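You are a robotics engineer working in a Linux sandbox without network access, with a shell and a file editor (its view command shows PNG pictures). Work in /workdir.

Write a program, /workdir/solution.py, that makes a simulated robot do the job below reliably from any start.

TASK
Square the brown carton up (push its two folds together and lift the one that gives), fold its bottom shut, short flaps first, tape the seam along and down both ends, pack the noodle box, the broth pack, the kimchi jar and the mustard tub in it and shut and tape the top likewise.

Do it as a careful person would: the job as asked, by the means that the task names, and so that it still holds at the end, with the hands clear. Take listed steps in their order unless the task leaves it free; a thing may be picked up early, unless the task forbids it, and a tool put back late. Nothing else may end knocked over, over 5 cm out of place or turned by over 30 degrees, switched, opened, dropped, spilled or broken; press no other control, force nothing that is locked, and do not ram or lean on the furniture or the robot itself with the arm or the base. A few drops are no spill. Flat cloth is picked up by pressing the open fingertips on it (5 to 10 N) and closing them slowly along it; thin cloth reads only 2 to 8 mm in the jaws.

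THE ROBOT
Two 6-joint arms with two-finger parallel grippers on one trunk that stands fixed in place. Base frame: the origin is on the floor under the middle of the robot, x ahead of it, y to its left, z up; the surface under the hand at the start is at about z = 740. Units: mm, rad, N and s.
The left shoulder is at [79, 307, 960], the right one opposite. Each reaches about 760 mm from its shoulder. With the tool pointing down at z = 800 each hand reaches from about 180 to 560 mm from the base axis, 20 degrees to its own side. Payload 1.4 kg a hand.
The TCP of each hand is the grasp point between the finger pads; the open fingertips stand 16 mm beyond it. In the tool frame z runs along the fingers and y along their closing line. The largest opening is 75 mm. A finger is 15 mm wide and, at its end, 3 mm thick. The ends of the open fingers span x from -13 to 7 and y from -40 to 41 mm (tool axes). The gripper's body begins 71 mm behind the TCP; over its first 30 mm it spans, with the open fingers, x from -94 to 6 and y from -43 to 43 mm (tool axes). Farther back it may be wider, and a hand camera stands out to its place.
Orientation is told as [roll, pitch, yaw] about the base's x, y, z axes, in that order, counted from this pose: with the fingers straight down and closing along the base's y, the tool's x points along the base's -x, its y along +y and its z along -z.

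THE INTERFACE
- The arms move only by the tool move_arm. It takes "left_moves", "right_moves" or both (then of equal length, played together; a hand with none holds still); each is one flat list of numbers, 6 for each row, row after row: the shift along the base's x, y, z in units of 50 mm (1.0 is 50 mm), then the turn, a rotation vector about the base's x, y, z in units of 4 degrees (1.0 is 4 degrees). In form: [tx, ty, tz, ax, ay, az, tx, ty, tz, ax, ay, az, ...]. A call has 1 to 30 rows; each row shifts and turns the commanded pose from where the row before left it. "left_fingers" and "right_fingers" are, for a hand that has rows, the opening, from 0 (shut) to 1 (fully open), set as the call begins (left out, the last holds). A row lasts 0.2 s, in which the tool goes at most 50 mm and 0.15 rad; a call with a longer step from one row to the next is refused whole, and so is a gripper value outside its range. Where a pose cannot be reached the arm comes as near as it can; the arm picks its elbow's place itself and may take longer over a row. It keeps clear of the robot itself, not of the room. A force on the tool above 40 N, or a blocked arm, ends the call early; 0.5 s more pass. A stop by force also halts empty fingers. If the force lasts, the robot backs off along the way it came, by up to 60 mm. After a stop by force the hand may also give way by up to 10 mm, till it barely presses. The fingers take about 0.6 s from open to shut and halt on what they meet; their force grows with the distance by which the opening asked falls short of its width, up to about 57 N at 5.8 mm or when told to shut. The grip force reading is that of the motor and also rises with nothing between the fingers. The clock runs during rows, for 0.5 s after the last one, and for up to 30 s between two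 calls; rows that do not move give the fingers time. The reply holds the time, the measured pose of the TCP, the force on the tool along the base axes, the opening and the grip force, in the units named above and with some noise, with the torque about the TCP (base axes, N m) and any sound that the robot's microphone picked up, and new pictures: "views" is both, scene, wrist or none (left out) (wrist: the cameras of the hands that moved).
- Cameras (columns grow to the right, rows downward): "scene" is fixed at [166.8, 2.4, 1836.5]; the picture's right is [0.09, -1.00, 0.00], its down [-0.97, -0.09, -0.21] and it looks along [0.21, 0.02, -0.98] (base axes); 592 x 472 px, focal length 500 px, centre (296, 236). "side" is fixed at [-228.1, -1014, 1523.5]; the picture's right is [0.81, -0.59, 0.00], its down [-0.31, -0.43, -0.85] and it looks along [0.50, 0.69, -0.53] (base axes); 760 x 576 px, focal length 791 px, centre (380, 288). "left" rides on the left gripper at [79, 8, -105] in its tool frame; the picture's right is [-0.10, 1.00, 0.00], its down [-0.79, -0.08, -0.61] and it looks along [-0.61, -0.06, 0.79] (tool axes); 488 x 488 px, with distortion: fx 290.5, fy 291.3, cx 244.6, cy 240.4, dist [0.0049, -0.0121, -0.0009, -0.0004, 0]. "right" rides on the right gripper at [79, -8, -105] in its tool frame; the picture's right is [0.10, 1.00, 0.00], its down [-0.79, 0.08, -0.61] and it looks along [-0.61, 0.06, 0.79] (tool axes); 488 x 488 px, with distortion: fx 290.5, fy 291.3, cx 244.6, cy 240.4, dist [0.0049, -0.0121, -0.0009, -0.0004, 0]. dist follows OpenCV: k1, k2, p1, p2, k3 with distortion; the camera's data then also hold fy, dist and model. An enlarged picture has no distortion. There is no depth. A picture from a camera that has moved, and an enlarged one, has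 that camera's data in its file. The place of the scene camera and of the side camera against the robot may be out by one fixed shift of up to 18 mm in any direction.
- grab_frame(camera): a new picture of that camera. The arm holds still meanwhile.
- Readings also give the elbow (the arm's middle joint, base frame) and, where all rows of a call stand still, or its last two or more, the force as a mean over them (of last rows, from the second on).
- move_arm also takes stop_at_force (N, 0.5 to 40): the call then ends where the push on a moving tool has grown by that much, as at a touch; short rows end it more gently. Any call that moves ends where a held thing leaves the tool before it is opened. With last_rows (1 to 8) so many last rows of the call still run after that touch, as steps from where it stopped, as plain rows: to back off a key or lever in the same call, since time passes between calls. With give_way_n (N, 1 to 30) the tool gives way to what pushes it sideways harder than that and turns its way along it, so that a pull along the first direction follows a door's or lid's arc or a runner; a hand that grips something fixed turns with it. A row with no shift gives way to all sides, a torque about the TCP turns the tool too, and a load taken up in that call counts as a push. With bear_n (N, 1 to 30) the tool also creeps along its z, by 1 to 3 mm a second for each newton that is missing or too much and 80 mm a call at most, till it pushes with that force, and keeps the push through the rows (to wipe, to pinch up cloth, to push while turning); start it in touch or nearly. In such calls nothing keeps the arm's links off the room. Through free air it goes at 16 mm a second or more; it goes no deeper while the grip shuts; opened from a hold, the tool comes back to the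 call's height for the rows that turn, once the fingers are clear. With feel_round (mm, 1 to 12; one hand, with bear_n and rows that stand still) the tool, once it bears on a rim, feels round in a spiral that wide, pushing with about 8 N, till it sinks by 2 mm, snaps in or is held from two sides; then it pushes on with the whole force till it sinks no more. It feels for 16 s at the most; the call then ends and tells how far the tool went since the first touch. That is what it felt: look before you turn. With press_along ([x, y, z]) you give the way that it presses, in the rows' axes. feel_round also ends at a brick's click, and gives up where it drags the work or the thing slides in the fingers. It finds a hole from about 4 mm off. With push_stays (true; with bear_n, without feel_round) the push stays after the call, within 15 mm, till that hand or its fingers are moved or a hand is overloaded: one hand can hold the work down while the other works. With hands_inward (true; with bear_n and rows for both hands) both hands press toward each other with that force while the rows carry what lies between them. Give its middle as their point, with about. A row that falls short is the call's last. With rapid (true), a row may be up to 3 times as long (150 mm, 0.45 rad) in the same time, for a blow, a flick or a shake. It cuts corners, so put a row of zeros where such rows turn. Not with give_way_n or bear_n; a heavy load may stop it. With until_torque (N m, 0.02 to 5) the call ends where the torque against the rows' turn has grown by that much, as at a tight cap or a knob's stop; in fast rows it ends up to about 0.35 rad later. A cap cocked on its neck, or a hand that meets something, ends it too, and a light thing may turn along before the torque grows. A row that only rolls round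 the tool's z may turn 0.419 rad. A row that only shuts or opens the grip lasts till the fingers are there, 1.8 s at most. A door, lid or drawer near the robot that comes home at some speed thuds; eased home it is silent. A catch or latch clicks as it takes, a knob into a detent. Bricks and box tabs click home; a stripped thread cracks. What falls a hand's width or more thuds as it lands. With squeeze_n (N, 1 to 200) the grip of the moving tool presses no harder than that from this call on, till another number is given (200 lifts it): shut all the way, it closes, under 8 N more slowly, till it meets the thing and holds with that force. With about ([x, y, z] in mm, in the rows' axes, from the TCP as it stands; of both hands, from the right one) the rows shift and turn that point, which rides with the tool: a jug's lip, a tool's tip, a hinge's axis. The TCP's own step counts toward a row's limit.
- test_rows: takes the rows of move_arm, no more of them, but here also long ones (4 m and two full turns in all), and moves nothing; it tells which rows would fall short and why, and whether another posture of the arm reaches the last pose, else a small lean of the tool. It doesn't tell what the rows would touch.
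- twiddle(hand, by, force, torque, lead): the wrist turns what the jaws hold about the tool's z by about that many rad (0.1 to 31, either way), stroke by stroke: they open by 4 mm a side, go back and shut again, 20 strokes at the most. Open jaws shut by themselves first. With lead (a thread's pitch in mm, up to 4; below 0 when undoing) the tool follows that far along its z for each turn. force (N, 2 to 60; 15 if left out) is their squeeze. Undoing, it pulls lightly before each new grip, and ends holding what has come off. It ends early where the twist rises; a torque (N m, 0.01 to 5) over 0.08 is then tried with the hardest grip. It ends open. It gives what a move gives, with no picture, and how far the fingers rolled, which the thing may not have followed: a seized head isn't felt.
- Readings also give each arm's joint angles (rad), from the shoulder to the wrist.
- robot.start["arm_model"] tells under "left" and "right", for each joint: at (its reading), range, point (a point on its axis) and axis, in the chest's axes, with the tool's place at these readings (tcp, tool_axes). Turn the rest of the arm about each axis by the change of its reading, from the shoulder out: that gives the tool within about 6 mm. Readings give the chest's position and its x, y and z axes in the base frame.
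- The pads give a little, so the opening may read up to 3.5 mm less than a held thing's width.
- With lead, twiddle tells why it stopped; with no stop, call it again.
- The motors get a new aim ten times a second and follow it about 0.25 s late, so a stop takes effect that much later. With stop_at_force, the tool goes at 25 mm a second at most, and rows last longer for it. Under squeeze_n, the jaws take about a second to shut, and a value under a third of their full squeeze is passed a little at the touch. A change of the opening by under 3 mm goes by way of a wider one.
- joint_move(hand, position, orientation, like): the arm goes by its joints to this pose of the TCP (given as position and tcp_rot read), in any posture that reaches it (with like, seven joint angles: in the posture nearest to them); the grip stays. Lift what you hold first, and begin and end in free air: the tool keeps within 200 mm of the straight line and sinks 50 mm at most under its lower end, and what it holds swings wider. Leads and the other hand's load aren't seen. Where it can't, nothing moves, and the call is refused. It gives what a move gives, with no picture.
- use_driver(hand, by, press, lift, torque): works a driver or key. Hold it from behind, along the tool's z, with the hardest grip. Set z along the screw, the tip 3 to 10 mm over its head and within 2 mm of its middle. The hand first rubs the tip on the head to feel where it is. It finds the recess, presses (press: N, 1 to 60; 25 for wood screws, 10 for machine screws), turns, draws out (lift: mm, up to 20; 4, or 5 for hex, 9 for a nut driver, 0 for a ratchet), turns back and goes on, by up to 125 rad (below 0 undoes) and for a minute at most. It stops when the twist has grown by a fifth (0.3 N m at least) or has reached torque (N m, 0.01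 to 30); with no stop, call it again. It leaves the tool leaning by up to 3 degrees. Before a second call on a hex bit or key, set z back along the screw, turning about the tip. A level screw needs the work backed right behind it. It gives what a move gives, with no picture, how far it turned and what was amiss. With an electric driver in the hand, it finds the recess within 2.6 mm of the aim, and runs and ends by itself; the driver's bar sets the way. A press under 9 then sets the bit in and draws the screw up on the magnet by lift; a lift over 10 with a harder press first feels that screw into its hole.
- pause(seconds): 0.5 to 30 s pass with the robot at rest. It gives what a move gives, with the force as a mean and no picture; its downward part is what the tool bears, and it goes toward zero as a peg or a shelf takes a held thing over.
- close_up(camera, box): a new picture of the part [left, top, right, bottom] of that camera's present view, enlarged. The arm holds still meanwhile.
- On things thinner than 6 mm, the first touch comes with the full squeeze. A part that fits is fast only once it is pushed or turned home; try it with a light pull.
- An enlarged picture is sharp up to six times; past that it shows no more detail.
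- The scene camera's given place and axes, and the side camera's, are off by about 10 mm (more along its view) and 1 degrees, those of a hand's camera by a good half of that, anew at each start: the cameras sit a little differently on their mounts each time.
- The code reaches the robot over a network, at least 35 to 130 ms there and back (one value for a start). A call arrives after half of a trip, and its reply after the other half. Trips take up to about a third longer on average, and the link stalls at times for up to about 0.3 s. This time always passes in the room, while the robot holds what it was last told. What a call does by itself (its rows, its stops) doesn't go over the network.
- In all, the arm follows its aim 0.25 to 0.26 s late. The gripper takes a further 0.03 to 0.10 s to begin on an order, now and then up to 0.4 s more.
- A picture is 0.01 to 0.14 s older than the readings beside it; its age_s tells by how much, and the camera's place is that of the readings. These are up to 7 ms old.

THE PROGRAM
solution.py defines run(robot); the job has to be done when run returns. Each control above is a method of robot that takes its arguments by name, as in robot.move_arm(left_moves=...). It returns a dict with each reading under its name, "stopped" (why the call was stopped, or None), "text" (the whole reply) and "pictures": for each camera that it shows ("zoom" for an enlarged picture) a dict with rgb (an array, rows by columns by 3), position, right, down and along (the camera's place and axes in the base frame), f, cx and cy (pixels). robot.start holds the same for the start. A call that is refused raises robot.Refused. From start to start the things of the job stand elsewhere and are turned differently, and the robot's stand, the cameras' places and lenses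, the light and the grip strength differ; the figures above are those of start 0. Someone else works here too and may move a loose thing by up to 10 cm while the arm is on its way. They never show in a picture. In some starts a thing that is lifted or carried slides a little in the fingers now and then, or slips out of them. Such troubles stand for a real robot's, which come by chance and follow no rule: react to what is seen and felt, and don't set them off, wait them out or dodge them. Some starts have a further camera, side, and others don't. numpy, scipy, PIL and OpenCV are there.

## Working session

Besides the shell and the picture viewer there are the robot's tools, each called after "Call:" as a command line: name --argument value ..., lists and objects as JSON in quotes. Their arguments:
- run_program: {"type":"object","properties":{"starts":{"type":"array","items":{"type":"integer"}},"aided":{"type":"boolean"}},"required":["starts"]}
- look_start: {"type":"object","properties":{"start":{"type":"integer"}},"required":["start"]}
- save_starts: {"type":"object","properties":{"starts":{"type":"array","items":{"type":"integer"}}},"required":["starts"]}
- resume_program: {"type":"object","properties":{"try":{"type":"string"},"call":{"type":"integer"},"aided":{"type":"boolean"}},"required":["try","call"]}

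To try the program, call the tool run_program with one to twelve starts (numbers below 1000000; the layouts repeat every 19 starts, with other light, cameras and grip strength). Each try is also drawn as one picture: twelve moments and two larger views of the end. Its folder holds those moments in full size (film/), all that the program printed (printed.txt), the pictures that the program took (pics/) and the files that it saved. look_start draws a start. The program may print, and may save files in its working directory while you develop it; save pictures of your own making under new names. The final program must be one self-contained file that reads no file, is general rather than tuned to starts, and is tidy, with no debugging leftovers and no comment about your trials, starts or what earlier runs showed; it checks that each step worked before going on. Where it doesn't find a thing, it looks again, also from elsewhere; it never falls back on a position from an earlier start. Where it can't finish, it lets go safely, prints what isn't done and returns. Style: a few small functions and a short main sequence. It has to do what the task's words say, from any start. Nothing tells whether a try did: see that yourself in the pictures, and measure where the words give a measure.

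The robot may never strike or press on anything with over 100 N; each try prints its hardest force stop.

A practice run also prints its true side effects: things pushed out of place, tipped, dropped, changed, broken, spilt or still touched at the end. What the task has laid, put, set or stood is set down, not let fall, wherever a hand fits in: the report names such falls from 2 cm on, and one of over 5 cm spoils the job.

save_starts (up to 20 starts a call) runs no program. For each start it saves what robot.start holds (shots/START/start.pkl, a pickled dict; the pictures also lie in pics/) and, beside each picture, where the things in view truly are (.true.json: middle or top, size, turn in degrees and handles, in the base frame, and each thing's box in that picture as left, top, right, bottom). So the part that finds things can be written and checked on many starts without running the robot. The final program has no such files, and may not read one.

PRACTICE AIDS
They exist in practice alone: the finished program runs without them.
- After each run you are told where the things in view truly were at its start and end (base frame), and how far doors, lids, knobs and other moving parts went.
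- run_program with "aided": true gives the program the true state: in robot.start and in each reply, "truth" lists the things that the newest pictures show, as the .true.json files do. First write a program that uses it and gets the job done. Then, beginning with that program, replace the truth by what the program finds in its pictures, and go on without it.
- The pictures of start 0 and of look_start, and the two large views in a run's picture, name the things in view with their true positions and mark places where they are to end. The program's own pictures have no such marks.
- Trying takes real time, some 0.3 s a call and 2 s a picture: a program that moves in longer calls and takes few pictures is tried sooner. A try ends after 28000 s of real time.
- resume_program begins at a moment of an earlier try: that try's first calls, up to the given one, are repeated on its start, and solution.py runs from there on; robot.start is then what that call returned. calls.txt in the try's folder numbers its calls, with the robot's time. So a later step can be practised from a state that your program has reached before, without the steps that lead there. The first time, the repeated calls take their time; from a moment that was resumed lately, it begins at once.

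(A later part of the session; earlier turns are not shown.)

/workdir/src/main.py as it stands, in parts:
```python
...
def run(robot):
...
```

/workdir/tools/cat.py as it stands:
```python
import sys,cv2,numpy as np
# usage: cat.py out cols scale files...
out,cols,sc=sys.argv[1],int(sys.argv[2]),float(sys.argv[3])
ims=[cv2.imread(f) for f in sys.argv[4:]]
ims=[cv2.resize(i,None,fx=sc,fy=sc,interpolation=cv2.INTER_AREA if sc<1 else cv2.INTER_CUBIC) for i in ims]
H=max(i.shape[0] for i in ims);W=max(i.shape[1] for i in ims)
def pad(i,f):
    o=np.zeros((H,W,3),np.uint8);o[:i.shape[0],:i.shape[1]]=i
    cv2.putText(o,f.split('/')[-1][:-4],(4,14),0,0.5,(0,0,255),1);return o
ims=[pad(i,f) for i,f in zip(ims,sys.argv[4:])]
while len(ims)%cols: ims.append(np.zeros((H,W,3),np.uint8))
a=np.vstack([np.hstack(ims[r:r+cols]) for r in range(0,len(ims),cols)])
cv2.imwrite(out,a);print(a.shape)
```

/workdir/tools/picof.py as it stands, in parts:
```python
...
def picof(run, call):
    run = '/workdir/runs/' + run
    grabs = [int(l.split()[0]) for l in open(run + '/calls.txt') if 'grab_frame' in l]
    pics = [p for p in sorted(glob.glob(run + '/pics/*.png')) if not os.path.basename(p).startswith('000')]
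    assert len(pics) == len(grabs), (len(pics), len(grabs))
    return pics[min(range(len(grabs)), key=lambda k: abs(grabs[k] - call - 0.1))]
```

```bash
cd /workdir; cat src/tape.py; cat src/main.py
```

```text
# ---------------------------------------------------------------- taping

class Gun:
    """The tape gun. Its frame starts in the handle, with its length toward the roller."""

    ROLL, ROLLER, WEIGHT_AT, HALF_WIDTH, RADIUS = vec(130, 26, 0), vec(234, -35, 29), vec(118, 10, 29), 23, 10
    CARRY = vec(25, 0, 27), DOWN
    WORK = vec(50, 0, 27), aim(vec(0.4, 0, -1), X)

    def __init__(self, scene):
        self.scene, self.hand, self.grip, self.strip, self.lost = scene, scene.rig.right, None, None, False
        self.place = self.home = self.search(Frame(scene.edge.at(150)[0], scene.carton.origin[1] - 300))
        self.hand.go(*self.hand.rise(960))

    def search(self, near):
        _, found = self.scene.search(self.hand, [GUN], [near.moved(a, b) for b in (0, -120, 120) for a in (0, 120)])
        check(found, 'the tape gun is not in sight')
        return found

    def sight(self, grip, above):
        """Look at the gun from above a grip; gives how far it lies from where it was thought to lie."""
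        hand, place = self.hand, self.place
        P, R = place.world(grip[0]) + above * Z, place.axes @ grip[1]
        hand.go(*hand.route(P, R, TABLE + 27 + above, TCP), jaws=OPENING)
        seen = self.scene.close_view(hand).find(GUN, place, 130, 20, 3) or self.search(place)
        self.place = Frame(*seen.origin[:2], seen.azimuth, np.clip(seen.origin[2], TABLE - 2, TABLE + 8))
        return seen.distance(place)

    def seize(self, grip):
        """Close in on the handle by the hand's camera and grip it."""
        hand = self.hand
        check([self.sight(grip, above) for above in (75, 75, 40)][-1] < 15, 'the tape gun is not where it was')
        if self.grip is None and self.place.distance(self.home) > 35:
            self.home = self.place
        hand.go(self.lying(self.place, grip, 0), jaws=50, speed=80)
        hand.grip(0, rows=5, squeeze_n=200)
        check(17 < hand.width < 27, 'the fingers missed the tape gun')
        self.grip, self.strip = grip, None
        hand.holds, hand.weight, hand.centre = 'tape gun', 3.8, grip[1].T @ (self.WEIGHT_AT - grip[0])

    def lying(self, place, grip, lift):
        P = place.world(grip[0]) + lift * Z
        return self.hand.pose(P, self.hand.leaned(P, place.axes @ grip[1], TCP), point=TCP)

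    def release(self):
        """Set the gun down at its place."""
        hand, place = self.hand, self.place
        hand.go(self.lying(place, self.grip, 12), speed=120)
        hand.weight = 0
        hand.go(self.lying(place, self.grip, -1), speed=40)
        hand.grip(60)
        hand.holds = None
        hand.go(self.lying(place, self.grip, 100))

    def lay(self, goal, grip=CARRY):
        """Shift the gun just above the table, and turn it about its roll, mostly toward the end of the way."""
        self.seize(grip)
        start, self.place = self.place, Frame(*goal.origin[:2], goal.azimuth, self.place.origin[2])
        first, last = start.moved(*self.ROLL), self.place.moved(*self.ROLL)
        twist = last.azimuth - first.azimuth
        way = [first.toward(last, t).moved(by=twist * (t * t - t)) for t in np.linspace(0, 1, 8)]
        self.hand.go(*[self.lying(roll.moved(*-self.ROLL), grip, 14) for roll in way], speed=120)
        self.release()

    def recover(self):
        """Find the gun if it has fallen, and bring it to the ready place with the grip that the wrist can reach."""
        if self.lost:
            ready = self.ready_place()
            self.place = self.search(self.place.moved(*self.WEIGHT_AT[:2] / 2)).facing(ready.azimuth + 30, 360)
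            twist = self.place.azimuth - azimuth_of(self.place.origin - SHOULDER['right'])
            self.lay(ready, self.WORK if twist > 95 else self.CARRY)
            self.lost = False

    def ready_place(self):
        """Where the gun must lie for the wrist to grip it the other way round, as taping needs."""
        x, y, _ = self.home.world(self.ROLL) - SHOULDER['right']
        y = min(y + 30, self.scene.station.origin[1] - SHOULDER['right'][1] - 260)
        x = min(x, np.sqrt(480 ** 2 - y ** 2))
        return Frame(*SHOULDER['right'][:2] + (x, y), azimuth_of((x, y)) + 66).moved(*-self.ROLL)

    def take(self):
        """Pick the gun up for taping."""
        self.recover()
        ready = self.ready_place()
        if self.place.distance(ready) < 40:
            self.sight(self.WORK, 75)
        if self.place.distance(ready) > 40 or not -8 < self.place.azimuth - ready.azimuth < 25:
            self.lay(ready)
        self.seize(self.WORK)
        self.hand.go(self.lying(self.place, self.WORK, 60), self.lying(self.place, self.WORK, 150), speed=150)

    def put_down(self):
        """Take the gun away from the strip that it was laying, if any, and lay it in its place."""
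        if self.strip:
            self.hand.go(self.strip.waiting())
            self.hand.go(*self.hand.swing(self.lying(self.place, self.grip, 150)))
        self.release()
        self.hand.go(*self.hand.rise(930))

    def fell(self):
        """The gun has left the fingers, and will be looked for below where it was."""
        self.place = Frame(*self.hand.where(self.hand.centre)[:2], self.place.azimuth).moved(*-self.WEIGHT_AT[:2])
        self.lost = True


class Strip:
    """One strip of tape, laid by feel. Places are the roller's: along the seam, across it and above the hinges."""

    END, TOP, DEPTH = OUTER_LONG / 2 + Gun.RADIUS, CARD + Gun.RADIUS, -48

    def __init__(self, gun, seam):
        self.hand, self.seam, self.tilt, self.drift = gun.hand, seam, 25, ZERO
        self.rips, self.attached = 0, False
        self.roller = Gun.WORK[1].T @ (Gun.ROLLER - Gun.WORK[0])

    def where(self):
        return self.seam.local(self.hand.where(self.roller))

    def axes(self, tilt):
        """The tool's axes with the gun standing on the seam, its handle leaning ahead by a tilt."""
        self.tilt, along = tilt, self.seam.along
        length, side = -cos(tilt) * Z - sin(tilt) * along, sin(tilt) * Z - cos(tilt) * along
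        return np.column_stack([length, side, np.cross(length, side)]) @ Gun.WORK[1]

    def aim(self, place, tilt, push=ZERO):
        return self.hand.pose(self.seam.world(place), self.axes(tilt), self.seam.axes @ push, self.roller)

    def waiting(self):
        return self.aim(vec(-60, 190, 1030 - self.seam.origin[2]), 25)

    def go(self, *steps, speed=70):
        self.hand.go(*[self.aim(vec(*place), tilt) for *place, tilt in steps], speed=speed)

    def feel(self, place, tilt, push, tries=6):
        """From a place on, go the way of a push till the roller meets the carton; gives where."""
        met = self.hand.bear(self.seam.world(place), self.axes(tilt), self.seam.axes @ push, self.roller, tries)
        return self.seam.local(met)

    def gauge(self, inward, face):
        """Ease off a face of the carton whose place is known, and correct the roller's place in the hand by it."""
        self.hand.go(self.aim(self.where() - self.drift, self.tilt, 2 * inward), speed=60)
        error = np.clip((self.where() - face) @ inward, -30, 30) * inward
        self.roller = self.roller - self.hand.axes.T @ self.seam.axes @ error

    def listen(self):
        """The tape rips off the roll once for each two centimetres that stick; True where it was heard to snap."""
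        heard = [sound for sound in self.hand.rig.listen() if sound in ('rip', 'snap')]
        self.rips += heard.count('rip')
        self.attached = heard[-1] == 'rip' if heard else self.attached
        return 'snap' in heard

    def roll(self, steps, inward, force):
        """Roll through places on a face of the carton, pressing on it."""
        start = self.where()
        self.drift = level(self.drift, inward)
        for *place, tilt in steps:
            place = self.where() + level(place - self.where(), inward)
            self.hand.go(self.aim(place - self.drift, tilt, force * inward), speed=60)
            self.drift = np.clip(self.drift + level(self.where() - place, inward) / 2, -15, 15)
            check(abs((self.where() - start) @ inward) < 30, 'the tape gun ran off the carton')
            check(not self.listen() or self.where()[2] < -30, 'the tape tore')

    def stick(self, steps, inward, force, enough):
        """Roll till enough tape has stuck, if need be again a little to either side."""
        for sidestep in (0, 9, -18):
            if sidestep:
                *first, tilt = steps[0]
                off, self.seam = self.where() - 14 * inward, self.seam.moved(b=sidestep)
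                self.go((*off - self.drift, self.tilt), (*off + level(first - off, inward) - self.drift, tilt))
                self.roll(steps[:1], inward, force)
            self.roll(steps, inward, force)
            if self.rips >= enough:
                self.rips = 0
                return
        raise Failed('the tape did not stick')

    def line_up(self):
        """Find the seam: touch the top beside it, and then the long wall twice with the end of the roller."""
        self.go((-72, 52, 75, 18), (-72, 52, 42, 18), speed=180)
        self.feel(vec(-72, 52, 28), 18, -6 * Z)
        self.gauge(-Z, self.TOP * Z)
        touches, beside = [], 150
        self.go((-72, 52, 35, 18), (-72, beside, 35, 20), speed=180)
        for along in (-72, 55):
            self.go((along, beside, -18, 20), speed=200)
            touches.append(self.feel(vec(along, beside - 16, -18), 20, -2.5 * Y, 5))
            beside = touches[-1][1] + 26
            self.go((along, beside, -18, 20))
        x, y, _ = self.seam.world(np.mean(touches, 0))
        wall = Frame(x, y, self.seam.azimuth + azimuth_of(touches[1] - touches[0]), self.seam.origin[2])
        self.seam = wall.moved(wall.local(self.seam.origin)[0], -Gun.HALF_WIDTH - OUTER_SHORT / 2)

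    def up_first_end(self):
        self.go((-165, 125, -18, 12), (-165, 0, self.DEPTH, 10), speed=180)
        self.feel(vec(-140, 0, self.DEPTH), 10, 2.5 * X)
        self.stick([(0, 0, z, 10) for z in (self.DEPTH, *np.linspace(self.DEPTH + 1, -9, 5))], X, 6.5, 2)
        self.gauge(X, -self.END * X)

    def onto_top(self):
        self.go((-130, 0, -5, 10), (-128, 0, 26, 14), (-99, 0, 26, 18), (-99, 0, 15, 18))
        self.drift = ZERO
        self.along_top(-99, -99, -86, -72, enough=2)

    def along_top(self, *places, enough=1):
        self.stick([(along, 0, 0, np.interp(along, (-30, 55, 97), (18, 43, 50))) for along in places], -Z, 6.5, enough)

    def down_last_end(self):
        self.gauge(-Z, self.TOP * Z)
        for out in (146, 168):
            self.go((self.where()[0], 0, 28, 50), (out, 0, 28, 50), (out, 0, -13, 50))
            self.drift = np.clip(self.where() - (out, 0, -13), -10, 10)
            if self.drift[2] < 5:
                break
        self.feel(vec(self.where()[0] - 8, 0, -13) - self.drift, 50, -1.5 * X, 7)
        for force in (1.5, 3.5, 6):
            self.roll([(0, 0, -13, 50)], -X, force)
        self.rips = 0
        self.stick([(0, 0, z, 50) for z in (*np.linspace(-25, self.DEPTH, 3), self.DEPTH)], -X, 6, 1)

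    def cut(self):
        """Tip the gun onto its blade till the tape is heard to snap."""
        for tilt in (44, 36, 28, 20):
            if self.attached:
                self.roll([(0, 0, self.DEPTH, tilt)], -X, 4)

    def withdraw(self):
        """Take the gun off whichever face it is on, and up."""
        place = self.where()
        off = place + 18 * unit(np.r_[place[:2] * (abs(place[:2]) > (100, 80)), 1])
        self.go((*off, self.tilt), (*off[:2], max(off[2], 30), self.tilt),
                (*place[:2], max(off[2], 70), min(self.tilt, 35)), speed=100)


def hold_both_flaps(hand, seam):
    """Press both long flaps shut, one with each finger; gives the push that must be aimed for to hold the carton."""
    R = aim(slant(-seam.along, 42), seam.along)
    hand.go(*hand.swing(hand.pose(seam.at(20, 0, 110), R)), jaws=OPENING)
    hand.go(*[hand.pose(seam.at(20, 0, z), R, -push * Z) for z, push in ((55, 0), (25, 5), (12, 10))], speed=60)
    push = -(22 - np.clip(hand.read('force')[2] - 13, 0, 14)) * Z
    hand.go(hand.pose(seam.at(20), R, push), jaws=41, speed=25)
    check(-12 < seam.local(hand.where())[2] < 16, 'the long flaps would not shut')
    return push


def change_hold(hand, seam, push):
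    """Take the hand off the seam and out of the gun's way; gives the aims that then hold the carton behind the gun."""
    R, P = aim(slant(-seam.along, 42), seam.along), seam.at(-35, -36)
    ways = (turn(Z, azimuth) @ X for azimuth in range(-95, -40, 5))
    Q = next((Q for Q in (aim(slant(way, 46), -way) for way in ways) if hand.reaches(P, Q)), R)
    hand.go(hand.pose(seam.at(20), R), hand.pose(seam.at(20, 0, 35), R), hand.pose(seam.at(0, -90, 40), Q), speed=120)
    return [hand.pose(P + 25 * Z, Q), hand.pose(P + 2 * Z, Q), hand.pose(P, Q, 3 * seam.along + push)]


def lay_strip(rig, strip):
    """Up one end, along the top and down the other end, while the left hand holds the carton."""
    push = hold_both_flaps(rig.left, strip.seam)
    strip.line_up()
    rig.listen()
    strip.up_first_end()
    strip.onto_top()
    hold = change_hold(rig.left, strip.seam, push)
    for first in (-57, -15, 27):
        strip.along_top(first, first + 14, first + 28)
    rig.left.go(*hold, speed=60)
    strip.along_top(68, 82, 97)
    strip.down_last_end()
    strip.cut()


def tape(scene, height, squeeze):
    """Turn the carton so that the gun's handle will pass the left arm, and tape its seam."""
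    turn_to(scene, height, azimuth_of(SHOULDER['left'] - scene.station.origin) + 17, squeeze)
    rig, gun, shut = scene.rig, scene.gun, standing(height + CARD)
    scene.state = shut + folded(height, 49, 49)
    gun.take()
    gun.strip = strip = Strip(gun, scene.carton.moved(z=height))
    rig.right.go(*rig.right.swing(strip.waiting()), speed=150)
    try:
        lay_strip(rig, strip)
    finally:
        strip.withdraw()
        rig.left.relax()
        rig.left.go(*rig.left.rise(TABLE + height + 75), jaws=OPENING, speed=100)
        rig.park(rig.left)
    check(strip.listen() or not strip.attached, 'the tape was not cut')
    persist(scene, put_gun_aside)
    scene.find_carton(shut)
    check(scene.is_shut(), 'the flaps did not stay shut')


def put_gun_aside(scene):
    gun = scene.gun
    gun.put_down() if gun.hand.holds else gun.recover()


def put_gun_back(scene):
    gun = scene.gun
    gun.recover()
    gun.lay(gun.home)
    gun.sight(gun.CARRY, 75)
    scene.rig.park()
    check(gun.place.distance(gun.home) < 25 and abs(gun.place.azimuth - gun.home.azimuth) < 15,
          'the tape gun is not back in its place')


# ---------------------------------------------------------------- the job

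TRIES = 8


def back_off(scene):
    """After a mishap: set down what is still held, and take the hands up and away."""
    scene.rig.pause(1)
    for hand in scene.rig.hands:
        if hand.holds and hand.width > 15:
            put_back(hand) if hand.holds in GROCERIES else scene.gun.put_down()
        elif hand.holds in scene.things:
            scene.fallen[hand.holds] = Frame(*hand.where()[:2])
        elif hand.holds == 'tape gun':
            scene.gun.fell()
        hand.holds, hand.weight = None, 0
        if not hand.parked:
            hand.relax()
            hand.grip(max(hand.width + 12, 30))
            hand.leave(-45 * hand.axes[:, 2], speed=100)
            hand.go(*hand.rise(TABLE + scene.shape.size[2] + 60))
    scene.things.update({name: None for name in scene.fallen if name in scene.things})
    scene.rig.park()


def worked(scene, step, *args):
    try:
        step(scene, *args)
        return True
    except (Failed, scene.rig.robot.Refused) as mishap:
        print('Mishap:', mishap)
        return False


def attempt(scene, step, *args):
    """Do a step; after a mishap, back off and give False."""
    if worked(scene, step, *args):
        return True
    check(any(worked(scene, back_off) for _ in range(4)), 'the hands could not back off')
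    return False


def persist(scene, step, *args):
    """Do a step that checks itself; if it fails, look again and repeat it."""
    for _ in range(TRIES):
        if attempt(scene, step, *args):
            return
        if scene.station:
            scene.find_carton()
    raise Failed('it failed %d times' % TRIES)


def change(scene, after, step, *args):
    """Do a step till the carton is seen in the state that it should leave it in."""
    before = scene.state
    for _ in range(TRIES):
        scene.find_carton(*((after, before) if attempt(scene, step, *args) else (before, after)))
        if scene.state is after:
            return
    raise Failed('the carton stayed as it was')


def survey(scene):
    """Place the scene camera, and find the carton, the groceries, the table's limits and the tape gun."""
    scene.place_camera()
    flat = scene.find_flat()
    scene.carton = Frame(*flat.origin[:2], flat.azimuth)
    scene.find_limits()
    scene.find_decoys()
    scene.mark_bare(FLAT, scene.carton)
    scene.find_groceries()
    scene.gun = Gun(scene)
    choose_station(scene)


JOB = [('find the things', persist, survey),
       ('square the carton up', change, lying(UPTURNED), square_up),
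       ('stand it bottom up', change, standing(UPTURNED + FLAP), stand_up, UPTURNED),
       ('fold the short bottom flaps', persist, fold_short_flaps, UPTURNED),
       ('fold the long bottom flaps', persist, fold_long_flaps, UPTURNED),
       ('tape the bottom', persist, tape, UPTURNED, 6),
       ('turn the carton over', turn_over),
       *[('pack the ' + name, persist, pack, name) for name in PACKING],
       ('fold the short top flaps', persist, fold_short_flaps, UPRIGHT),
       ('fold the long top flaps', persist, fold_long_flaps, UPRIGHT),
       ('tape the top', persist, tape, UPRIGHT, 9),
       ('put the tape gun back', persist, put_gun_back)]


def run(robot):
    scene = Scene(Rig(robot))
    for k, (_, driver, *step) in enumerate(JOB):
        try:
            driver(scene, *step)
        except (Failed, robot.Refused) as mishap:
            print('Stopped, as %s. Not done: %s.' % (mishap, ', '.join(words for words, *_ in JOB[k:])))
            worked(scene, back_off)
            return
```

```bash
cd /workdir; cat src/scene.py; grep -n "def \|^class " src/vision.py
```

```text
LONG, SHORT, WALL, FLAP, CARD = 220.0, 150.0, 112.0, 75.0, 3.5
OUTER_LONG, OUTER_SHORT = LONG + 2 * CARD, SHORT + 2 * CARD
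UPRIGHT, UPTURNED = WALL + CARD, WALL + FLAP
TIP_OVER = turn(Y, 90) @ turn(Z, 90)


def sheared(parts, way, angles):
    """One state of the carton: its shapes when it is out of square by these angles."""
    return [Shape([part + np.outer(part @ way, X) * np.tan(deg * RAD) for part in parts],
                  180, 'brown', 0.8, 'brown', 'not brown') for deg in angles]


def lying(height):
    """The carton on its side; height: from its far end to the hinges of the flaps at its near end."""
    return sheared([block(OUTER_LONG, height + FLAP, OUTER_SHORT)], -Z, (-3, 1, 5, 10))


def standing(height):
    return sheared([block(OUTER_LONG, OUTER_SHORT, height)], Y, (-3, 0, 3, 6, 9, 13))


def folded(height, *angles):
    """The carton with its short flaps in and its far and near long flap bent in by these angles."""
    flaps = [np.array([(a, side * (OUTER_SHORT / 2 - r * sin(deg)), height + r * cos(deg))
                       for a in (-OUTER_LONG / 2, OUTER_LONG / 2) for r in (0, FLAP)])
             for side, deg in zip((-1, 1), angles)]
    return sheared([block(OUTER_LONG, OUTER_SHORT, height), *flaps], Y, (-3, 2, 7))


def toppled(shape):
    """How a thing looks on its broad side."""
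    part = (shape.parts[0] - shape.size[2] / 2 * Z) @ TIP_OVER.T
    return Shape([part - part[:, 2].min() * Z], 180, shape.colour, shape.share)


def finger(side, width):
    """The end of a finger, in the tool's frame."""
    ends = ((5, 17, 2.5), (-7, 17, 2.5), (5, -10, 7.5), (-31, -10, 7.5), (5, -24, 12.5), (-44, -24, 12.5))
    return np.array([(x, side * (width / 2 + y), z) for x, z, thick in ends for y in (0, thick)])


FLAT, = sheared([block(365, 261, 9)], Z, [0])
GROCERIES = {'noodle box': Shape([block(150, 48, 34)], 180, 'pale', 0.6),
             'broth pack': Shape([block(56, 40, 64)], 180, 'blue', 0.5),
             'kimchi jar': Shape([drum(54, 60)], 1, 'red', 0.15, coloured=[drum(54, 11, 49 * Z)]),
             'mustard tub': Shape([drum(46, 40)], 1, 'yellow', 0.15, coloured=[drum(46, 11, 29 * Z)])}
GUN = Shape([block(129, 21, 26, vec(7.5, 0, 16)), drum(72, 1, vec(130, 26, 54))], 360, 'red', 0.7, 'red', 'not red')
DROOP = vec(9, -8, 0)  # how far the tips of level hands hang back from their readings
PLATFORM = Zone(Frame(10, 0), 300, 860, 124, margin=4)
MAP = np.stack(np.broadcast_arrays(np.arange(0, 900, 5.0)[:, None], np.arange(-750, 650, 5.0), TABLE), -1)


def fingertip_offset(view, poses):
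    """How far from these poses of the shut hands a picture shows their fingertips."""
    tips = np.vstack([finger(-1, 0), finger(1, 0)])
    rough, _ = view.slide(*view.outline([p + tips @ R.T for p, R in poses]), grid(66, 66, 3), 'grey', 2)
    fits = [view.fit([tips], p + rough, R, vec(15, 15, 0.01, 0.01, 0.01, 3), 12, 'grey', 'not grey') for p, R in poses]
    offsets = [seen - p for (seen, _, support), (p, _) in zip(fits, poses) if support > 0.4]
    check(offsets, 'the fingertips are not in sight')
    return np.mean(offsets, 0)


class Scene:
    """What the cameras have shown: the groceries still on the table, the carton, and where there is bare table."""

    def __init__(self, rig):
        self.rig, self.shift, self.view = rig, ZERO, None
        self.things, self.sightings, self.fallen, self.errors = dict.fromkeys(GROCERIES), {}, {}, {}
        self.fetches, self.regrips, self.handovers = Counter(), Counter(), defaultdict(list)
        self.carton, self.state, self.shape = Frame(400, -200, 90), [FLAT], FLAT
        self.bare = np.zeros(MAP.shape[:2], bool)
        self.leaflet = self.edge = self.station = self.decoys = self.room = self.gun = None

    def look(self):
        """A new picture from the scene camera, with the arms out of the way."""
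        self.rig.park()
        self.view = View(self.rig.picture('scene'), self.shift)
        if self.decoys is not None:
            self.view.ignore(self.decoys)

    def look_from(self, hand):
        """A new picture of the carton's place from a hand's camera, held high."""
        out = hand.outward(self.carton.origin)
        P = SHOULDER[hand.side] + 250 * out + 100 * Z
        hand.go(*hand.swing(hand.pose(P, aim(self.carton.origin - 60 * out - P, -out))), jaws=OPENING)
        self.view = self.close_view(hand)
        self.rig.park()

    def close_view(self, hand):
        """A picture from a hand's camera, which is placed by where it shows the open fingers."""
        hand.sync()
        view, p = View(self.rig.picture(hand.side)), hand.where(TCP)
        fingers = [finger(side, hand.width) - 8 * Z for side in (-1, 1)]
        spread = vec(12, 12, 12, 0.01, 0.01, 0.01)
        seen, _, support = view.fit(fingers, p - hand.axes @ hand.mount, hand.axes, spread, 14, 'dark', 'light')
        if support > 0.48 and norm(p - seen) < 28:
            hand.mounts.append((p - seen) @ hand.axes)
            hand.mount = np.median(hand.mounts, 0)
        view.origin = view.origin + hand.axes @ hand.mount
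        return view

    def search(self, hand, shapes, places):
        """Look for a thing with a hand's camera from above these places; gives the shape that fits and its place."""
        for place in places:
            out = hand.outward(place.origin)
            P = SHOULDER[hand.side] + out * min((place.origin - SHOULDER[hand.side]) @ out - 40, 380)
            hand.go(*hand.route(P, aim(place.origin - P, -out), P[2]), jaws=OPENING)
            view = self.close_view(hand)
            fits = [(*view.rate(shape, place, 200, 25, 3, doubt=0.5), shape) for shape in shapes]
            found, support, shape = max(fits, key=lambda fit: fit[1] + 0.02 * (fit[2] is shapes[0]))
            if support > 0.35:
                return shape, Frame(*found.origin[:2], found.azimuth).facing(place.azimuth, shape.period)
        return None, None

    def match_carton(self, state):
        """How badly the scene picture fits the carton in a state; and the shape and place that fit best."""
        def fitted(shape, guess):
            found, _ = self.view.match(shape, guess, 1, 0.01)
            return self.view.misfit(shape, found), shape, Frame(*found.origin[:2], found.azimuth)

        fits, azimuth = [fitted(state[0], self.carton)], self.carton.azimuth
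        if fits[0][0] > 3:
            guesses = [guess.facing(azimuth) for guess, _ in self.view.guesses(state[0], self.carton.origin, 200)]
            guesses += [guess.moved(by=azimuth - guess.azimuth) for guess in guesses[:1]]
            fits += [fitted(state[0], guess) for guess in guesses if abs(guess.azimuth - azimuth) < 65]
        place = min(fits, key=lambda fit: fit[0])[2]
        return min((fitted(shape, place) for shape in state), key=lambda fit: fit[0])

    def find_carton(self, likely=None, *others):
        """Look for the carton in its last state, or in a likely one unless another fits clearly better."""
        states = [likely or self.state, *others]
        for hand in (None, None, *self.rig.hands):
            self.look_from(hand) if hand else self.look()
            fits = [self.match_carton(state) for state in states]
            best = int(np.argmin([fit[0] + 0.5 * (k > 0) for k, fit in enumerate(fits)]))
            if fits[best][0] < 8.5:
                self.state, (_, self.shape, self.carton) = states[best], fits[best]
                if not hand:
                    self.find_groceries()
                return self.carton
        raise Failed('the carton is not in any shape that it should have')

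    def is_shut(self):
        """Whether the last picture shows the carton's top as one even face, without a dark gap."""
        top = self.carton.moved(z=self.shape.size[2]).world(grid(90, 50, 10))
        light = self.view.sample('lightness', self.view.project(top[None]))
        return np.ptp(np.percentile(light, (3, 97))) < 0.8

    def find_inside(self, shape, place):
        """Where near a place a thing stands in the carton, by the far edges of its top; or None."""
        def fitted(by):
            points, normals = self.view.outline([place.moved(by=by).world(shape.parts[0])])
            top = points[:, 2] > place.origin[2] + shape.size[2] - 1
            return self.view.slide(points[top], normals[top], grid(36, 24, 1.5) @ self.carton.axes.T, colour, 1.2)

        colour = 'bluish' if shape.colour == 'blue' else shape.colour
        offset, share = max(map(fitted, (0, -3, 3, -6, 6)), key=lambda fit: fit[1])
        return place.origin + offset if share > 0.3 else None

    def find_groceries(self):
        """Note where the scene picture shows groceries and bare table; a hidden or unmoved thing keeps its place."""
        self.bare |= self.view.sample('table', self.view.project(MAP)) > 0.5
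        for name, last in self.things.items():
            found = self.view.find(GROCERIES[name], last or Frame(430, 130), 150 if last else 330)
            if found and name not in self.fallen and (name != 'noodle box' or self.leaflet.local(found.origin)[0] < 60):
                if not last or min(last.distance(found), self.sightings.get(name, last).distance(found)) >= 18:
                    self.things[name] = Frame(*found.origin[:2], found.azimuth)
                self.sightings[name] = found
                self.mark_bare(GROCERIES[name], found)
        self.room = 5 * distance_transform_edt(self.bare)

    def mark_bare(self, shape, place):
        self.bare |= np.all(abs(place.local(MAP))[..., :2] < shape.size[:2] / 2 + 6, -1)

    def room_at(self, points):
        """How far these points are from the table's edge and from things that are no part of the job."""
        cells = np.round((points - MAP[0, 0])[:, :2] / 5).astype(int)
        return self.room[tuple(np.clip(cells, 0, np.array(self.bare.shape) - 1).T)].min()

    def find_flat(self, depth=1):
        """The flat carton's place in a new scene picture; a hand's camera tells where to look if it does not show."""
        for hand in self.rig.hands:
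            self.look()
            flat = self.view.find(FLAT, self.carton, 300, depth)
            if flat:
                return flat
            self.look_from(hand)
            self.carton = self.view.find(FLAT, self.carton, 400) or self.carton
        raise Failed('the flat carton is not in sight')

    def place_camera(self):
        """Correct the scene camera's height by the flat carton's size, and its place by the fingertips."""
        flat = self.find_flat(depth=40)
        self.shift = self.shift + (TABLE - flat.origin[2]) * Z

        def profile(hand, height):
            P = vec(max(flat.origin[0], 380), flat.origin[1] + 25 + 75 * hand.sign, height)
            out = hand.outward(P)
            return hand.pose(P, aim(slant(out, 68), hand.sign * np.cross(Z, out)))

        self.rig.gather(profile, [940], 0, 0)
        self.rig.both(profile, [860])
        view = View(self.rig.picture('scene'), self.shift)
        poses = [(hand.where(TCP), hand.axes) for hand in self.rig.hands]
        self.rig.both(profile, [940])
        self.shift = self.shift - fingertip_offset(view, poses) - DROOP

    def find_decoys(self):
        """Note what else than the flat carton looks brown."""
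        brown = np.maximum(self.view.masks['brown'], self.view.masks['tape'])
        corners = self.view.project(self.carton.world(block(*FLAT.size + (20, 20, 0))))
        cv2.fillConvexPoly(brown, cv2.convexHull(corners.astype(np.int32)), 0)
        self.decoys = cv2.dilate(trimmed(brown, 2), np.ones((5, 5))) > 0

    def find_limits(self):
        """Find the foot of the leaflet behind the flat carton, and the table's near edge."""
        x, y, _ = self.carton.origin
        pixels, xs, ys = self.view.project(MAP), MAP[:, 0, 0], MAP[0, :, 1]
        table = self.view.sample('table', pixels)
        ended = (uniform_filter1d(table + self.view.sample('brown', pixels), 3, axis=0) < 0.3) & (xs > x + 100)[:, None]
        right, left = (np.median(xs[ended.argmax(0)][abs(ys - y - side) < 60]) - 5 for side in (-100, 50))
        self.leaflet = Frame((left + right) / 2, y - 25, np.clip(azimuth_of((150, right - left)), -9, 9))
        beside = (table > 0.5) & (abs(ys - y) < 400)
        self.edge = self.leaflet.moved(np.percentile(self.leaflet.local(MAP[beside])[:, 0], 0.5))
5:def trimmed(mask, size):
10:def bridged(mask, size):
15:class Shape:
19:    def __init__(self, parts, period, colour, share, inside='thing', outside='table', coloured=None):
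25:class View:
28:    def __init__(self, picture, shift=ZERO):
56:    def project(self, P):
60:    def sample(self, mask, pixels):
63:    def outline(self, parts):
80:    def ignore(self, decoys):
87:    def edges(self, pixels, normals, reach, inside, outside):
97:    def slide(self, points, normals, offsets, mask, step):
103:    def fit(self, parts, origin, axes, spread, reach, inside, outside):
106:        def posed(points, x):
128:    def guesses(self, shape, near, radius):
151:    def match(self, shape, guess, depth, tilt):
159:    def misfit(self, shape, place):
169:    def isolated(self, shape):
179:    def best_match(self, shape, near, radius, depth, tilt):
181:        def merit(frame, support, score):
192:    def rate(self, shape, near, radius, depth=1, tilt=0.01, doubt=0):
200:    def find(self, shape, near, *how, **options):
```

```bash
cd /workdir; cat src/vision.py
```

```text
# ---------------------------------------------------------------- seeing

def trimmed(mask, size):
    """A mask without its parts that are thinner than a size."""
    return cv2.morphologyEx(mask, cv2.MORPH_OPEN, np.ones((size, size)))


def bridged(mask, size):
    """A mask without its gaps that are narrower than a size."""
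    return cv2.morphologyEx(mask, cv2.MORPH_CLOSE, np.ones((size, size)))


class Shape:
    """How a thing looks: its convex parts, the turn after which they look the same, its own colour and that
    colour's share of it, the colours inside and outside its outline, and the parts that bear its own colour."""

    def __init__(self, parts, period, colour, share, inside='thing', outside='table', coloured=None):
        self.parts, self.period, self.colour, self.share = parts, period, colour, share
        self.inside, self.outside, self.coloured = inside, outside, coloured or parts
        self.size = np.ptp(np.vstack(parts), axis=0)


class View:
    """A picture with its camera, sorted by colour."""

    def __init__(self, picture, shift=ZERO):
        self.origin = picture['position'] + shift
        self.axes = np.column_stack([picture[k] for k in ('right', 'down', 'along')])
        self.lens = np.array([[picture['f'], 0, picture['cx']], [0, picture.get('fy', picture['f']), picture['cy']], Z])
        rgb = picture['rgb']
        if picture.get('dist') is not None:
            rgb = cv2.undistort(rgb, self.lens, np.array(picture['dist'], float))
        r, g, b = np.log(cv2.GaussianBlur(rgb.astype(np.float32), (0, 0), 0.7) + 12).transpose(2, 0, 1)
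        green, warm, light = g - (r + b) / 2, (r - b) / 2, (r + g + b) / 3
        white = (abs(green) < 0.04) & (abs(warm) < 0.12) & (light > 4)
        if white.mean() > 0.003:
            warm = warm - np.median(warm[white])
        table = (green > 0.1) & (abs(warm) < 0.1)
        light = light - (np.median(light[table]) if table.mean() > 0.01 else np.percentile(light, 70))
        least_green = np.interp(light, (-1, 0, 0.3), (0.1, 0.075, 0.04))
        table = (green - warm > least_green) & (green + warm > 0.03) & (abs(warm) < 0.15) & (r < 5.5)
        dark = (light < -0.35) & ~table & (abs(warm) < 0.13) & (green > -0.1)
        red = (green < -0.12) & (warm > 0.15)
        brown = (warm > 0.12) & (green > -0.06) & (green < 0.16) & ~table
        grey = (light < 0.1) & ~table & (abs(warm) < 0.1) & (green > -0.1)
        masks = {'table': table, 'dark': dark, 'light': ~dark, 'thing': ~table & ~dark, 'grey': grey, 'not grey': ~grey,
                 'red': red, 'not red': ~red & ~dark, 'brown': brown, 'not brown': ~brown,
                 'pale': (light > -0.1) & ~table & (abs(warm - 0.03) < 0.12) & (green > -0.05),
                 'tape': (warm > 0.25) & (green > 0.08) & (green < 0.62 * warm),
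                 'blue': warm < -0.17, 'bluish': bridged(np.uint8(warm < -0.08), 5),
                 'yellow': (green > 0.16) & (warm > 0.2), 'lightness': light}
        self.masks = {name: mask.astype(np.float32) for name, mask in masks.items()}

    def project(self, P):
        seen = (P - self.origin) @ self.axes @ self.lens.T
        return seen[..., :2] / np.maximum(seen[..., 2:], 1)

    def sample(self, mask, pixels):
        return cv2.remap(self.masks[mask], pixels.astype(np.float32), None, cv2.INTER_LINEAR)

    def outline(self, parts):
        """Points along the common outline of convex parts, and the way out at each in the picture."""
        points, normals, hulls = [], [], []
        for part in parts:
            pixels = self.project(part).astype(np.float32)
            hull = cv2.convexHull(pixels, returnPoints=False).ravel()
            hulls.append(pixels[hull])
            for i, j in zip(hull, np.roll(hull, -1)):
                step = pixels[j] - pixels[i]
                count = int(np.clip(norm(step) / 3, 1, 60))
                points += [part[i] + (part[j] - part[i]) * (k + 0.5) / count for k in range(count)]
                normals += [unit((step[1], -step[0]))] * count
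        points, normals = np.array(points), np.array(normals)
        outer = [all(cv2.pointPolygonTest(hull, tuple(pixel), False) < 0 for hull in hulls)
                 for pixel in self.project(points) + 3 * normals]
        return points[outer], normals[outer]

    def ignore(self, decoys):
        """Leave out what is brown without the carton; count glare on card, and all that card encloses, as carton."""
        card = np.maximum(self.masks['brown'], self.masks['tape']) * ~decoys
        glare = bridged(trimmed(card, 15), 35) * (1 - self.masks['table']) * self.masks['light']
        card = binary_fill_holes(bridged(np.maximum(card, glare), 5)) | decoys
        self.masks['brown'], self.masks['not brown'] = (card & ~decoys).astype(np.float32), (~card).astype(np.float32)

    def edges(self, pixels, normals, reach, inside, outside):
        """How far out from each pixel the inside gives way to the outside, and whether it does."""
        steps = np.arange(-reach - 4, reach + 4.1, 0.5)
        lines = pixels[:, None] + steps[:, None] * normals[:, None]
        inner, outer = (uniform_filter1d(self.sample(mask, lines), 5) for mask in (inside, outside))
        score = inner[:, :-12] * outer[:, 12:] * (1 - 0.25 * abs(steps[6:-6]) / reach)
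        best = steps[6:-6][score.argmax(1)]
        weight = score ** 4 * (abs(steps[6:-6] - best[:, None]) < 4) + 1e-9
        return weight @ steps[6:-6] / weight.sum(1), score.max(1) > 0.5

    def slide(self, points, normals, offsets, mask, step):
        """The offset that puts most points of an outline on the border of a mask, and their share."""
        pixels = self.project(points + offsets[:, None])
        shares = (self.sample(mask, pixels - step * normals) * (1 - self.sample(mask, pixels + step * normals))).mean(1)
        return offsets[shares.argmax()], shares.max()

    def fit(self, parts, origin, axes, spread, reach, inside, outside):
        """Shift and turn a model till its outline lies on edges; spread: how far (mm, degrees) it may be off.
        Gives its origin, its axes and the share of its outline that was found."""
        def posed(points, x):
            return origin + x[:3] + (points - origin) @ Rotation.from_rotvec(x[3:] * RAD).as_matrix().T

        parts, x = [origin + part @ axes.T for part in parts], np.zeros(6)
        pixel = norm(origin - self.origin) / self.lens[0, 0]
        for share in (1, 1, 0.6, 0.4, 0.25, 0.15, 0.1):
            points, normals = self.outline([posed(part, x) for part in parts])
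            pixels = self.project(points)
            width = max(3.0, round(share * reach / pixel))
            gaps, found = self.edges(pixels, normals, width, inside, outside)
            points = origin + (points - origin - x[:3]) @ Rotation.from_rotvec(x[3:] * RAD).as_matrix()
            shifts = [self.project(posed(points, x + d)) - pixels for d in np.eye(6)]
            slopes = np.column_stack([(shift * normals).sum(1) for shift in shifts])
            step, prior = np.zeros(6), np.diag(30 / np.square(spread))
            for _ in range(4):
                weights = found / (1 + np.square((gaps - slopes @ step) / (0.4 * width)))
                step = np.linalg.solve(slopes.T * weights @ slopes + prior, slopes.T @ (weights * gaps) - prior @ x)
            x = x + step
        visible = np.mean(sum(self.sample(mask, pixels[:, None]) for mask in (inside, outside)) > 0.5)
        support = np.mean(found & (abs(gaps - slopes @ step) < max(1.5, 2.5 / pixel))) / max(visible, 0.75)
        return origin + x[:3], Rotation.from_rotvec(x[3:] * RAD).as_matrix() @ axes, support

    def guesses(self, shape, near, radius):
        """The likeliest places of a shape within a radius, with their scores, from a map at the shape's height."""
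        cell = max(3.0, shape.size[:2].min() / 25)
        extent = int(np.linalg.norm(np.vstack(shape.parts)[:, :2], axis=1).max() / cell) + 6
        span = np.arange(-int(radius / cell) - extent, int(radius / cell) + extent + 1) * cell
        plane = np.stack(np.broadcast_arrays(near[0] + span, near[1] + span[:, None], TABLE + 0.7 * shape.size[2]), -1)
        maps = [self.sample(name, self.project(plane)) for name in (shape.colour, shape.inside, shape.outside)]
        azimuths, scores = np.arange(0, shape.period, 10), []
        for azimuth in azimuths:
            body = np.zeros((2 * extent + 1,) * 2, np.float32)
            for part in shape.parts:
                corners = np.round((part @ turn(Z, azimuth).T)[:, :2] / cell + extent).astype(np.int32)
                cv2.fillConvexPoly(body, cv2.convexHull(corners), 1)
            rim = cv2.dilate(body, np.ones((9, 9))) - cv2.dilate(body, np.ones((3, 3)))
            colour, full, free = (cv2.filter2D(m, -1, k / k.sum()) for m, k in zip(maps, (body, body, rim)))
            scores.append(np.minimum(colour / shape.share, 1) * full ** 2 * (0.2 + free))
        best, guesses = np.max(scores, 0) * (np.hypot(span, span[:, None]) <= radius), []
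        while best.max() > 0.15 and len(guesses) < 3:
            i, j = np.unravel_index(best.argmax(), best.shape)
            guesses.append((Frame(*plane[i, j, :2], azimuths[np.argmax([s[i, j] for s in scores])]), float(best[i, j])))
            cv2.circle(best, (int(j), int(i)), extent // 2, 0, -1)
        return guesses

    def match(self, shape, guess, depth, tilt):
        """The place near a guess where a shape fits, and the share of its outline found there."""
        spread, top = vec(30, 30, depth, tilt, tilt, 15), shape.size[2]
        origin, axes, support = self.fit(shape.parts, guess.origin, guess.axes, spread, 12 + top / 8,
                                         shape.inside, shape.outside)
        x, y, z = origin + top * (axes[:, 2] - Z)
        return Frame(x, y, azimuth_of(axes[:, 0]), z), support

    def misfit(self, shape, place):
        """How wide (pixels) the border is, on average, in which a shape at a place and the picture differ."""
        body = np.zeros_like(self.masks[shape.inside])
        for part in shape.parts:
            corners = np.round(16 * self.project(place.world(part))).astype(np.int32)
            cv2.fillConvexPoly(body, cv2.convexHull(corners), 1, shift=4)
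        round_it = cv2.dilate(body, np.ones((61, 61))) - body
        wrong = body * self.masks[shape.outside] + round_it * self.masks[shape.inside]
        return wrong.sum() / (4 * np.sqrt(body.sum() + 1))

    def isolated(self, shape):
        """The shape as told from any background by the convex patches of its own colour."""
        own = bridged(trimmed(self.masks[shape.colour], 2), 7)
        for contour in cv2.findContours(own.astype(np.uint8), cv2.RETR_EXTERNAL, cv2.CHAIN_APPROX_SIMPLE)[0]:
            cv2.fillConvexPoly(own, cv2.convexHull(contour), 1)
        self.masks['patch'], self.masks['no patch'] = own, (1 - own) * self.masks['light']
        patches = Shape(shape.coloured, shape.period, shape.colour, shape.share, 'patch', 'no patch')
        patches.size = shape.size
        return patches

    def best_match(self, shape, near, radius, depth, tilt):
        """Of about equal fits, the one that stands on the table and is turned as expected."""
        def merit(frame, support, score):
            turned = abs(frame.facing(near.azimuth, shape.period).azimuth - near.azimuth)
            return support * score * (1 - turned / 1800) * (1 - abs(frame.origin[2] - TABLE) / 300)

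        guesses = self.guesses(shape, near.origin, radius)
        if guesses and shape.period > 1:
            guess, score = guesses[0]
            guesses += [(guess.moved(by=by), score) for by in (near.azimuth - guess.azimuth, shape.period / 2)]
        matches = [(*self.match(shape, guess, depth, tilt), score) for guess, score in guesses]
        return max(matches, key=lambda match: merit(*match), default=(None, 0, 0))[:2]

    def rate(self, shape, near, radius, depth=1, tilt=0.01, doubt=0):
        """Where a shape fits best, and the share of its outline found; the table may seem off by a depth and a tilt.
        If that share is under doubt against the table, the shape is also looked for by its own colour."""
        matches = [self.best_match(shape, near, radius, depth, tilt)]
        if matches[0][1] < doubt:
            matches.append(self.best_match(self.isolated(shape), near, radius, depth, tilt))
        return max(matches, key=lambda match: match[1])

    def find(self, shape, near, *how, **options):
        """Where a shape stands, or None."""
        frame, support = self.rate(shape, near, *how, **options)
        return frame.facing(near.azimuth, shape.period) if support > 0.3 else None
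```

```bash
cd /workdir; cat tools/off.py; cat tools/picof.py; ls runs | tail -30; cat runs/088_start124/printed.txt
```

```text
import runpy, json, sys, numpy as np, cv2, glob
G = runpy.run_path('/workdir/solution.py'); globals().update({k: v for k, v in G.items() if not k.startswith("__")})
def pic(path):
    d = json.load(open(path[:-4] + '.json')); d = {k: (np.array(v) if isinstance(v, list) else v) for k, v in d.items()}
    d['rgb'] = cv2.imread(path)[..., ::-1].copy(); return d
def sh(f): return f and 'F(%.0f,%.0f,%.0f|%.0f)' % (*f.origin, f.azimuth)
import glob, os
def picof(run, call):
    run = '/workdir/runs/' + run
    grabs = [int(l.split()[0]) for l in open(run + '/calls.txt') if 'grab_frame' in l]
    pics = [p for p in sorted(glob.glob(run + '/pics/*.png')) if not os.path.basename(p).startswith('000')]
    assert len(pics) == len(grabs), (len(pics), len(grabs))
    return pics[min(range(len(grabs)), key=lambda k: abs(grabs[k] - call - 0.1))]
084_start96
084_start97
084_start98
084_start99
085_start101
085_start95
087_start101
087_start102
087_start106
087_start107
087_start108
087_start109
087_start110
087_start111
087_start112
087_start113
087_start208
087_start95
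088_start114
088_start115
088_start116
088_start117
088_start118
088_start119
088_start120
088_start121
088_start122
088_start123
088_start124
088_start125
Mishap: stopped in row 18 (right hand): the held thing left the tool; the commanded pose is now the measured one
Mishap: the fingers missed the broth pack
Mishap: the broth pack is not where it was
Mishap: the fingers missed the broth pack
Mishap: the kimchi jar is not where it was
```

```bash
cd /workdir; grep -n "grab_frame\|left the tool" runs/088_start124/calls.txt | cut -c1-120 | sed -n 40,110p; ls runs/088_start124/pics | wc -l
```

```text
304:304 671.9 s grab_frame
306:306 673.5 s grab_frame
317:317 692.9 s grab_frame
319:319 698.0 s grab_frame
323:323 709.7 s grab_frame
325:325 711.5 s grab_frame
335:335 731.1 s grab_frame
337:337 735.6 s grab_frame
340:340 744.2 s grab_frame
347:347 754.1 s grab_frame
349:349 761.9 s grab_frame
351:351 763.7 s grab_frame
361:361 783.5 s grab_frame
363:363 788.0 s grab_frame
365:365 793.0 s grab_frame
367:367 794.7 s grab_frame
379:379 819.5 s grab_frame
381:381 823.8 s grab_frame
385:385 836.9 s grab_frame
387:387 838.5 s grab_frame
400:400 869.6 s grab_frame
402:402 883.5 s grab_frame
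404:404 885.2 s grab_frame
411:411 894.9 s grab_frame
413:413 910.8 s grab_frame
415:415 912.4 s grab_frame
426:426 934.0 s grab_frame
429:429 942.9 s grab_frame
431:431 944.4 s grab_frame
443:443 973.0 s grab_frame
445:445 987.2 s grab_frame
447:447 988.8 s grab_frame
458:458 1010.3 s grab_frame
461:461 1019.3 s grab_frame
463:463 1021.0 s grab_frame
476:476 1052.0 s grab_frame
483:483 1082.5 s grab_frame
495:495 1118.3 s grab_frame
503:503 1141.5 s grab_frame
505:505 1146.1 s grab_frame
507:507 1147.8 s grab_frame
509:509 1149.5 s grab_frame
511:511 1151.2 s grab_frame
587:587 1275.6 s grab_frame
589:589 1280.6 s grab_frame
591:591 1282.3 s grab_frame
593:593 1284.0 s grab_frame
602:602 1296.5 s grab_frame
182
```

```bash
cd /workdir; python3 - <<'E'
import sys; sys.path.insert(0,'tools')
from picof import picof
import subprocess
fs=[picof('088_start124',c) for c in (361,363,365,367,379,381,385,387,400,402,404,411,413,415,426,429,431,443,445,447,458,461,463,476)]
print([f.split('/')[-1] for f in fs])
subprocess.run(['python3','tools/cat.py','view/a.png','6','0.6',*fs])
E
```

```text
(1172, 2130, 3)
['397_scene.png', '399_left.png', '401_left.png', '403_left.png', '415_scene.png', '417_left.png', '421_right.png', '423_right.png', '437_scene.png', '439_left.png', '441_left.png', '448_scene.png', '450_left.png', '452_left.png', '463_scene.png', '466_right.png', '468_right.png', '480_scene.png', '482_left.png', '484_left.png', '495_scene.png', '498_right.png', '500_right.png', '513_scene.png']
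```

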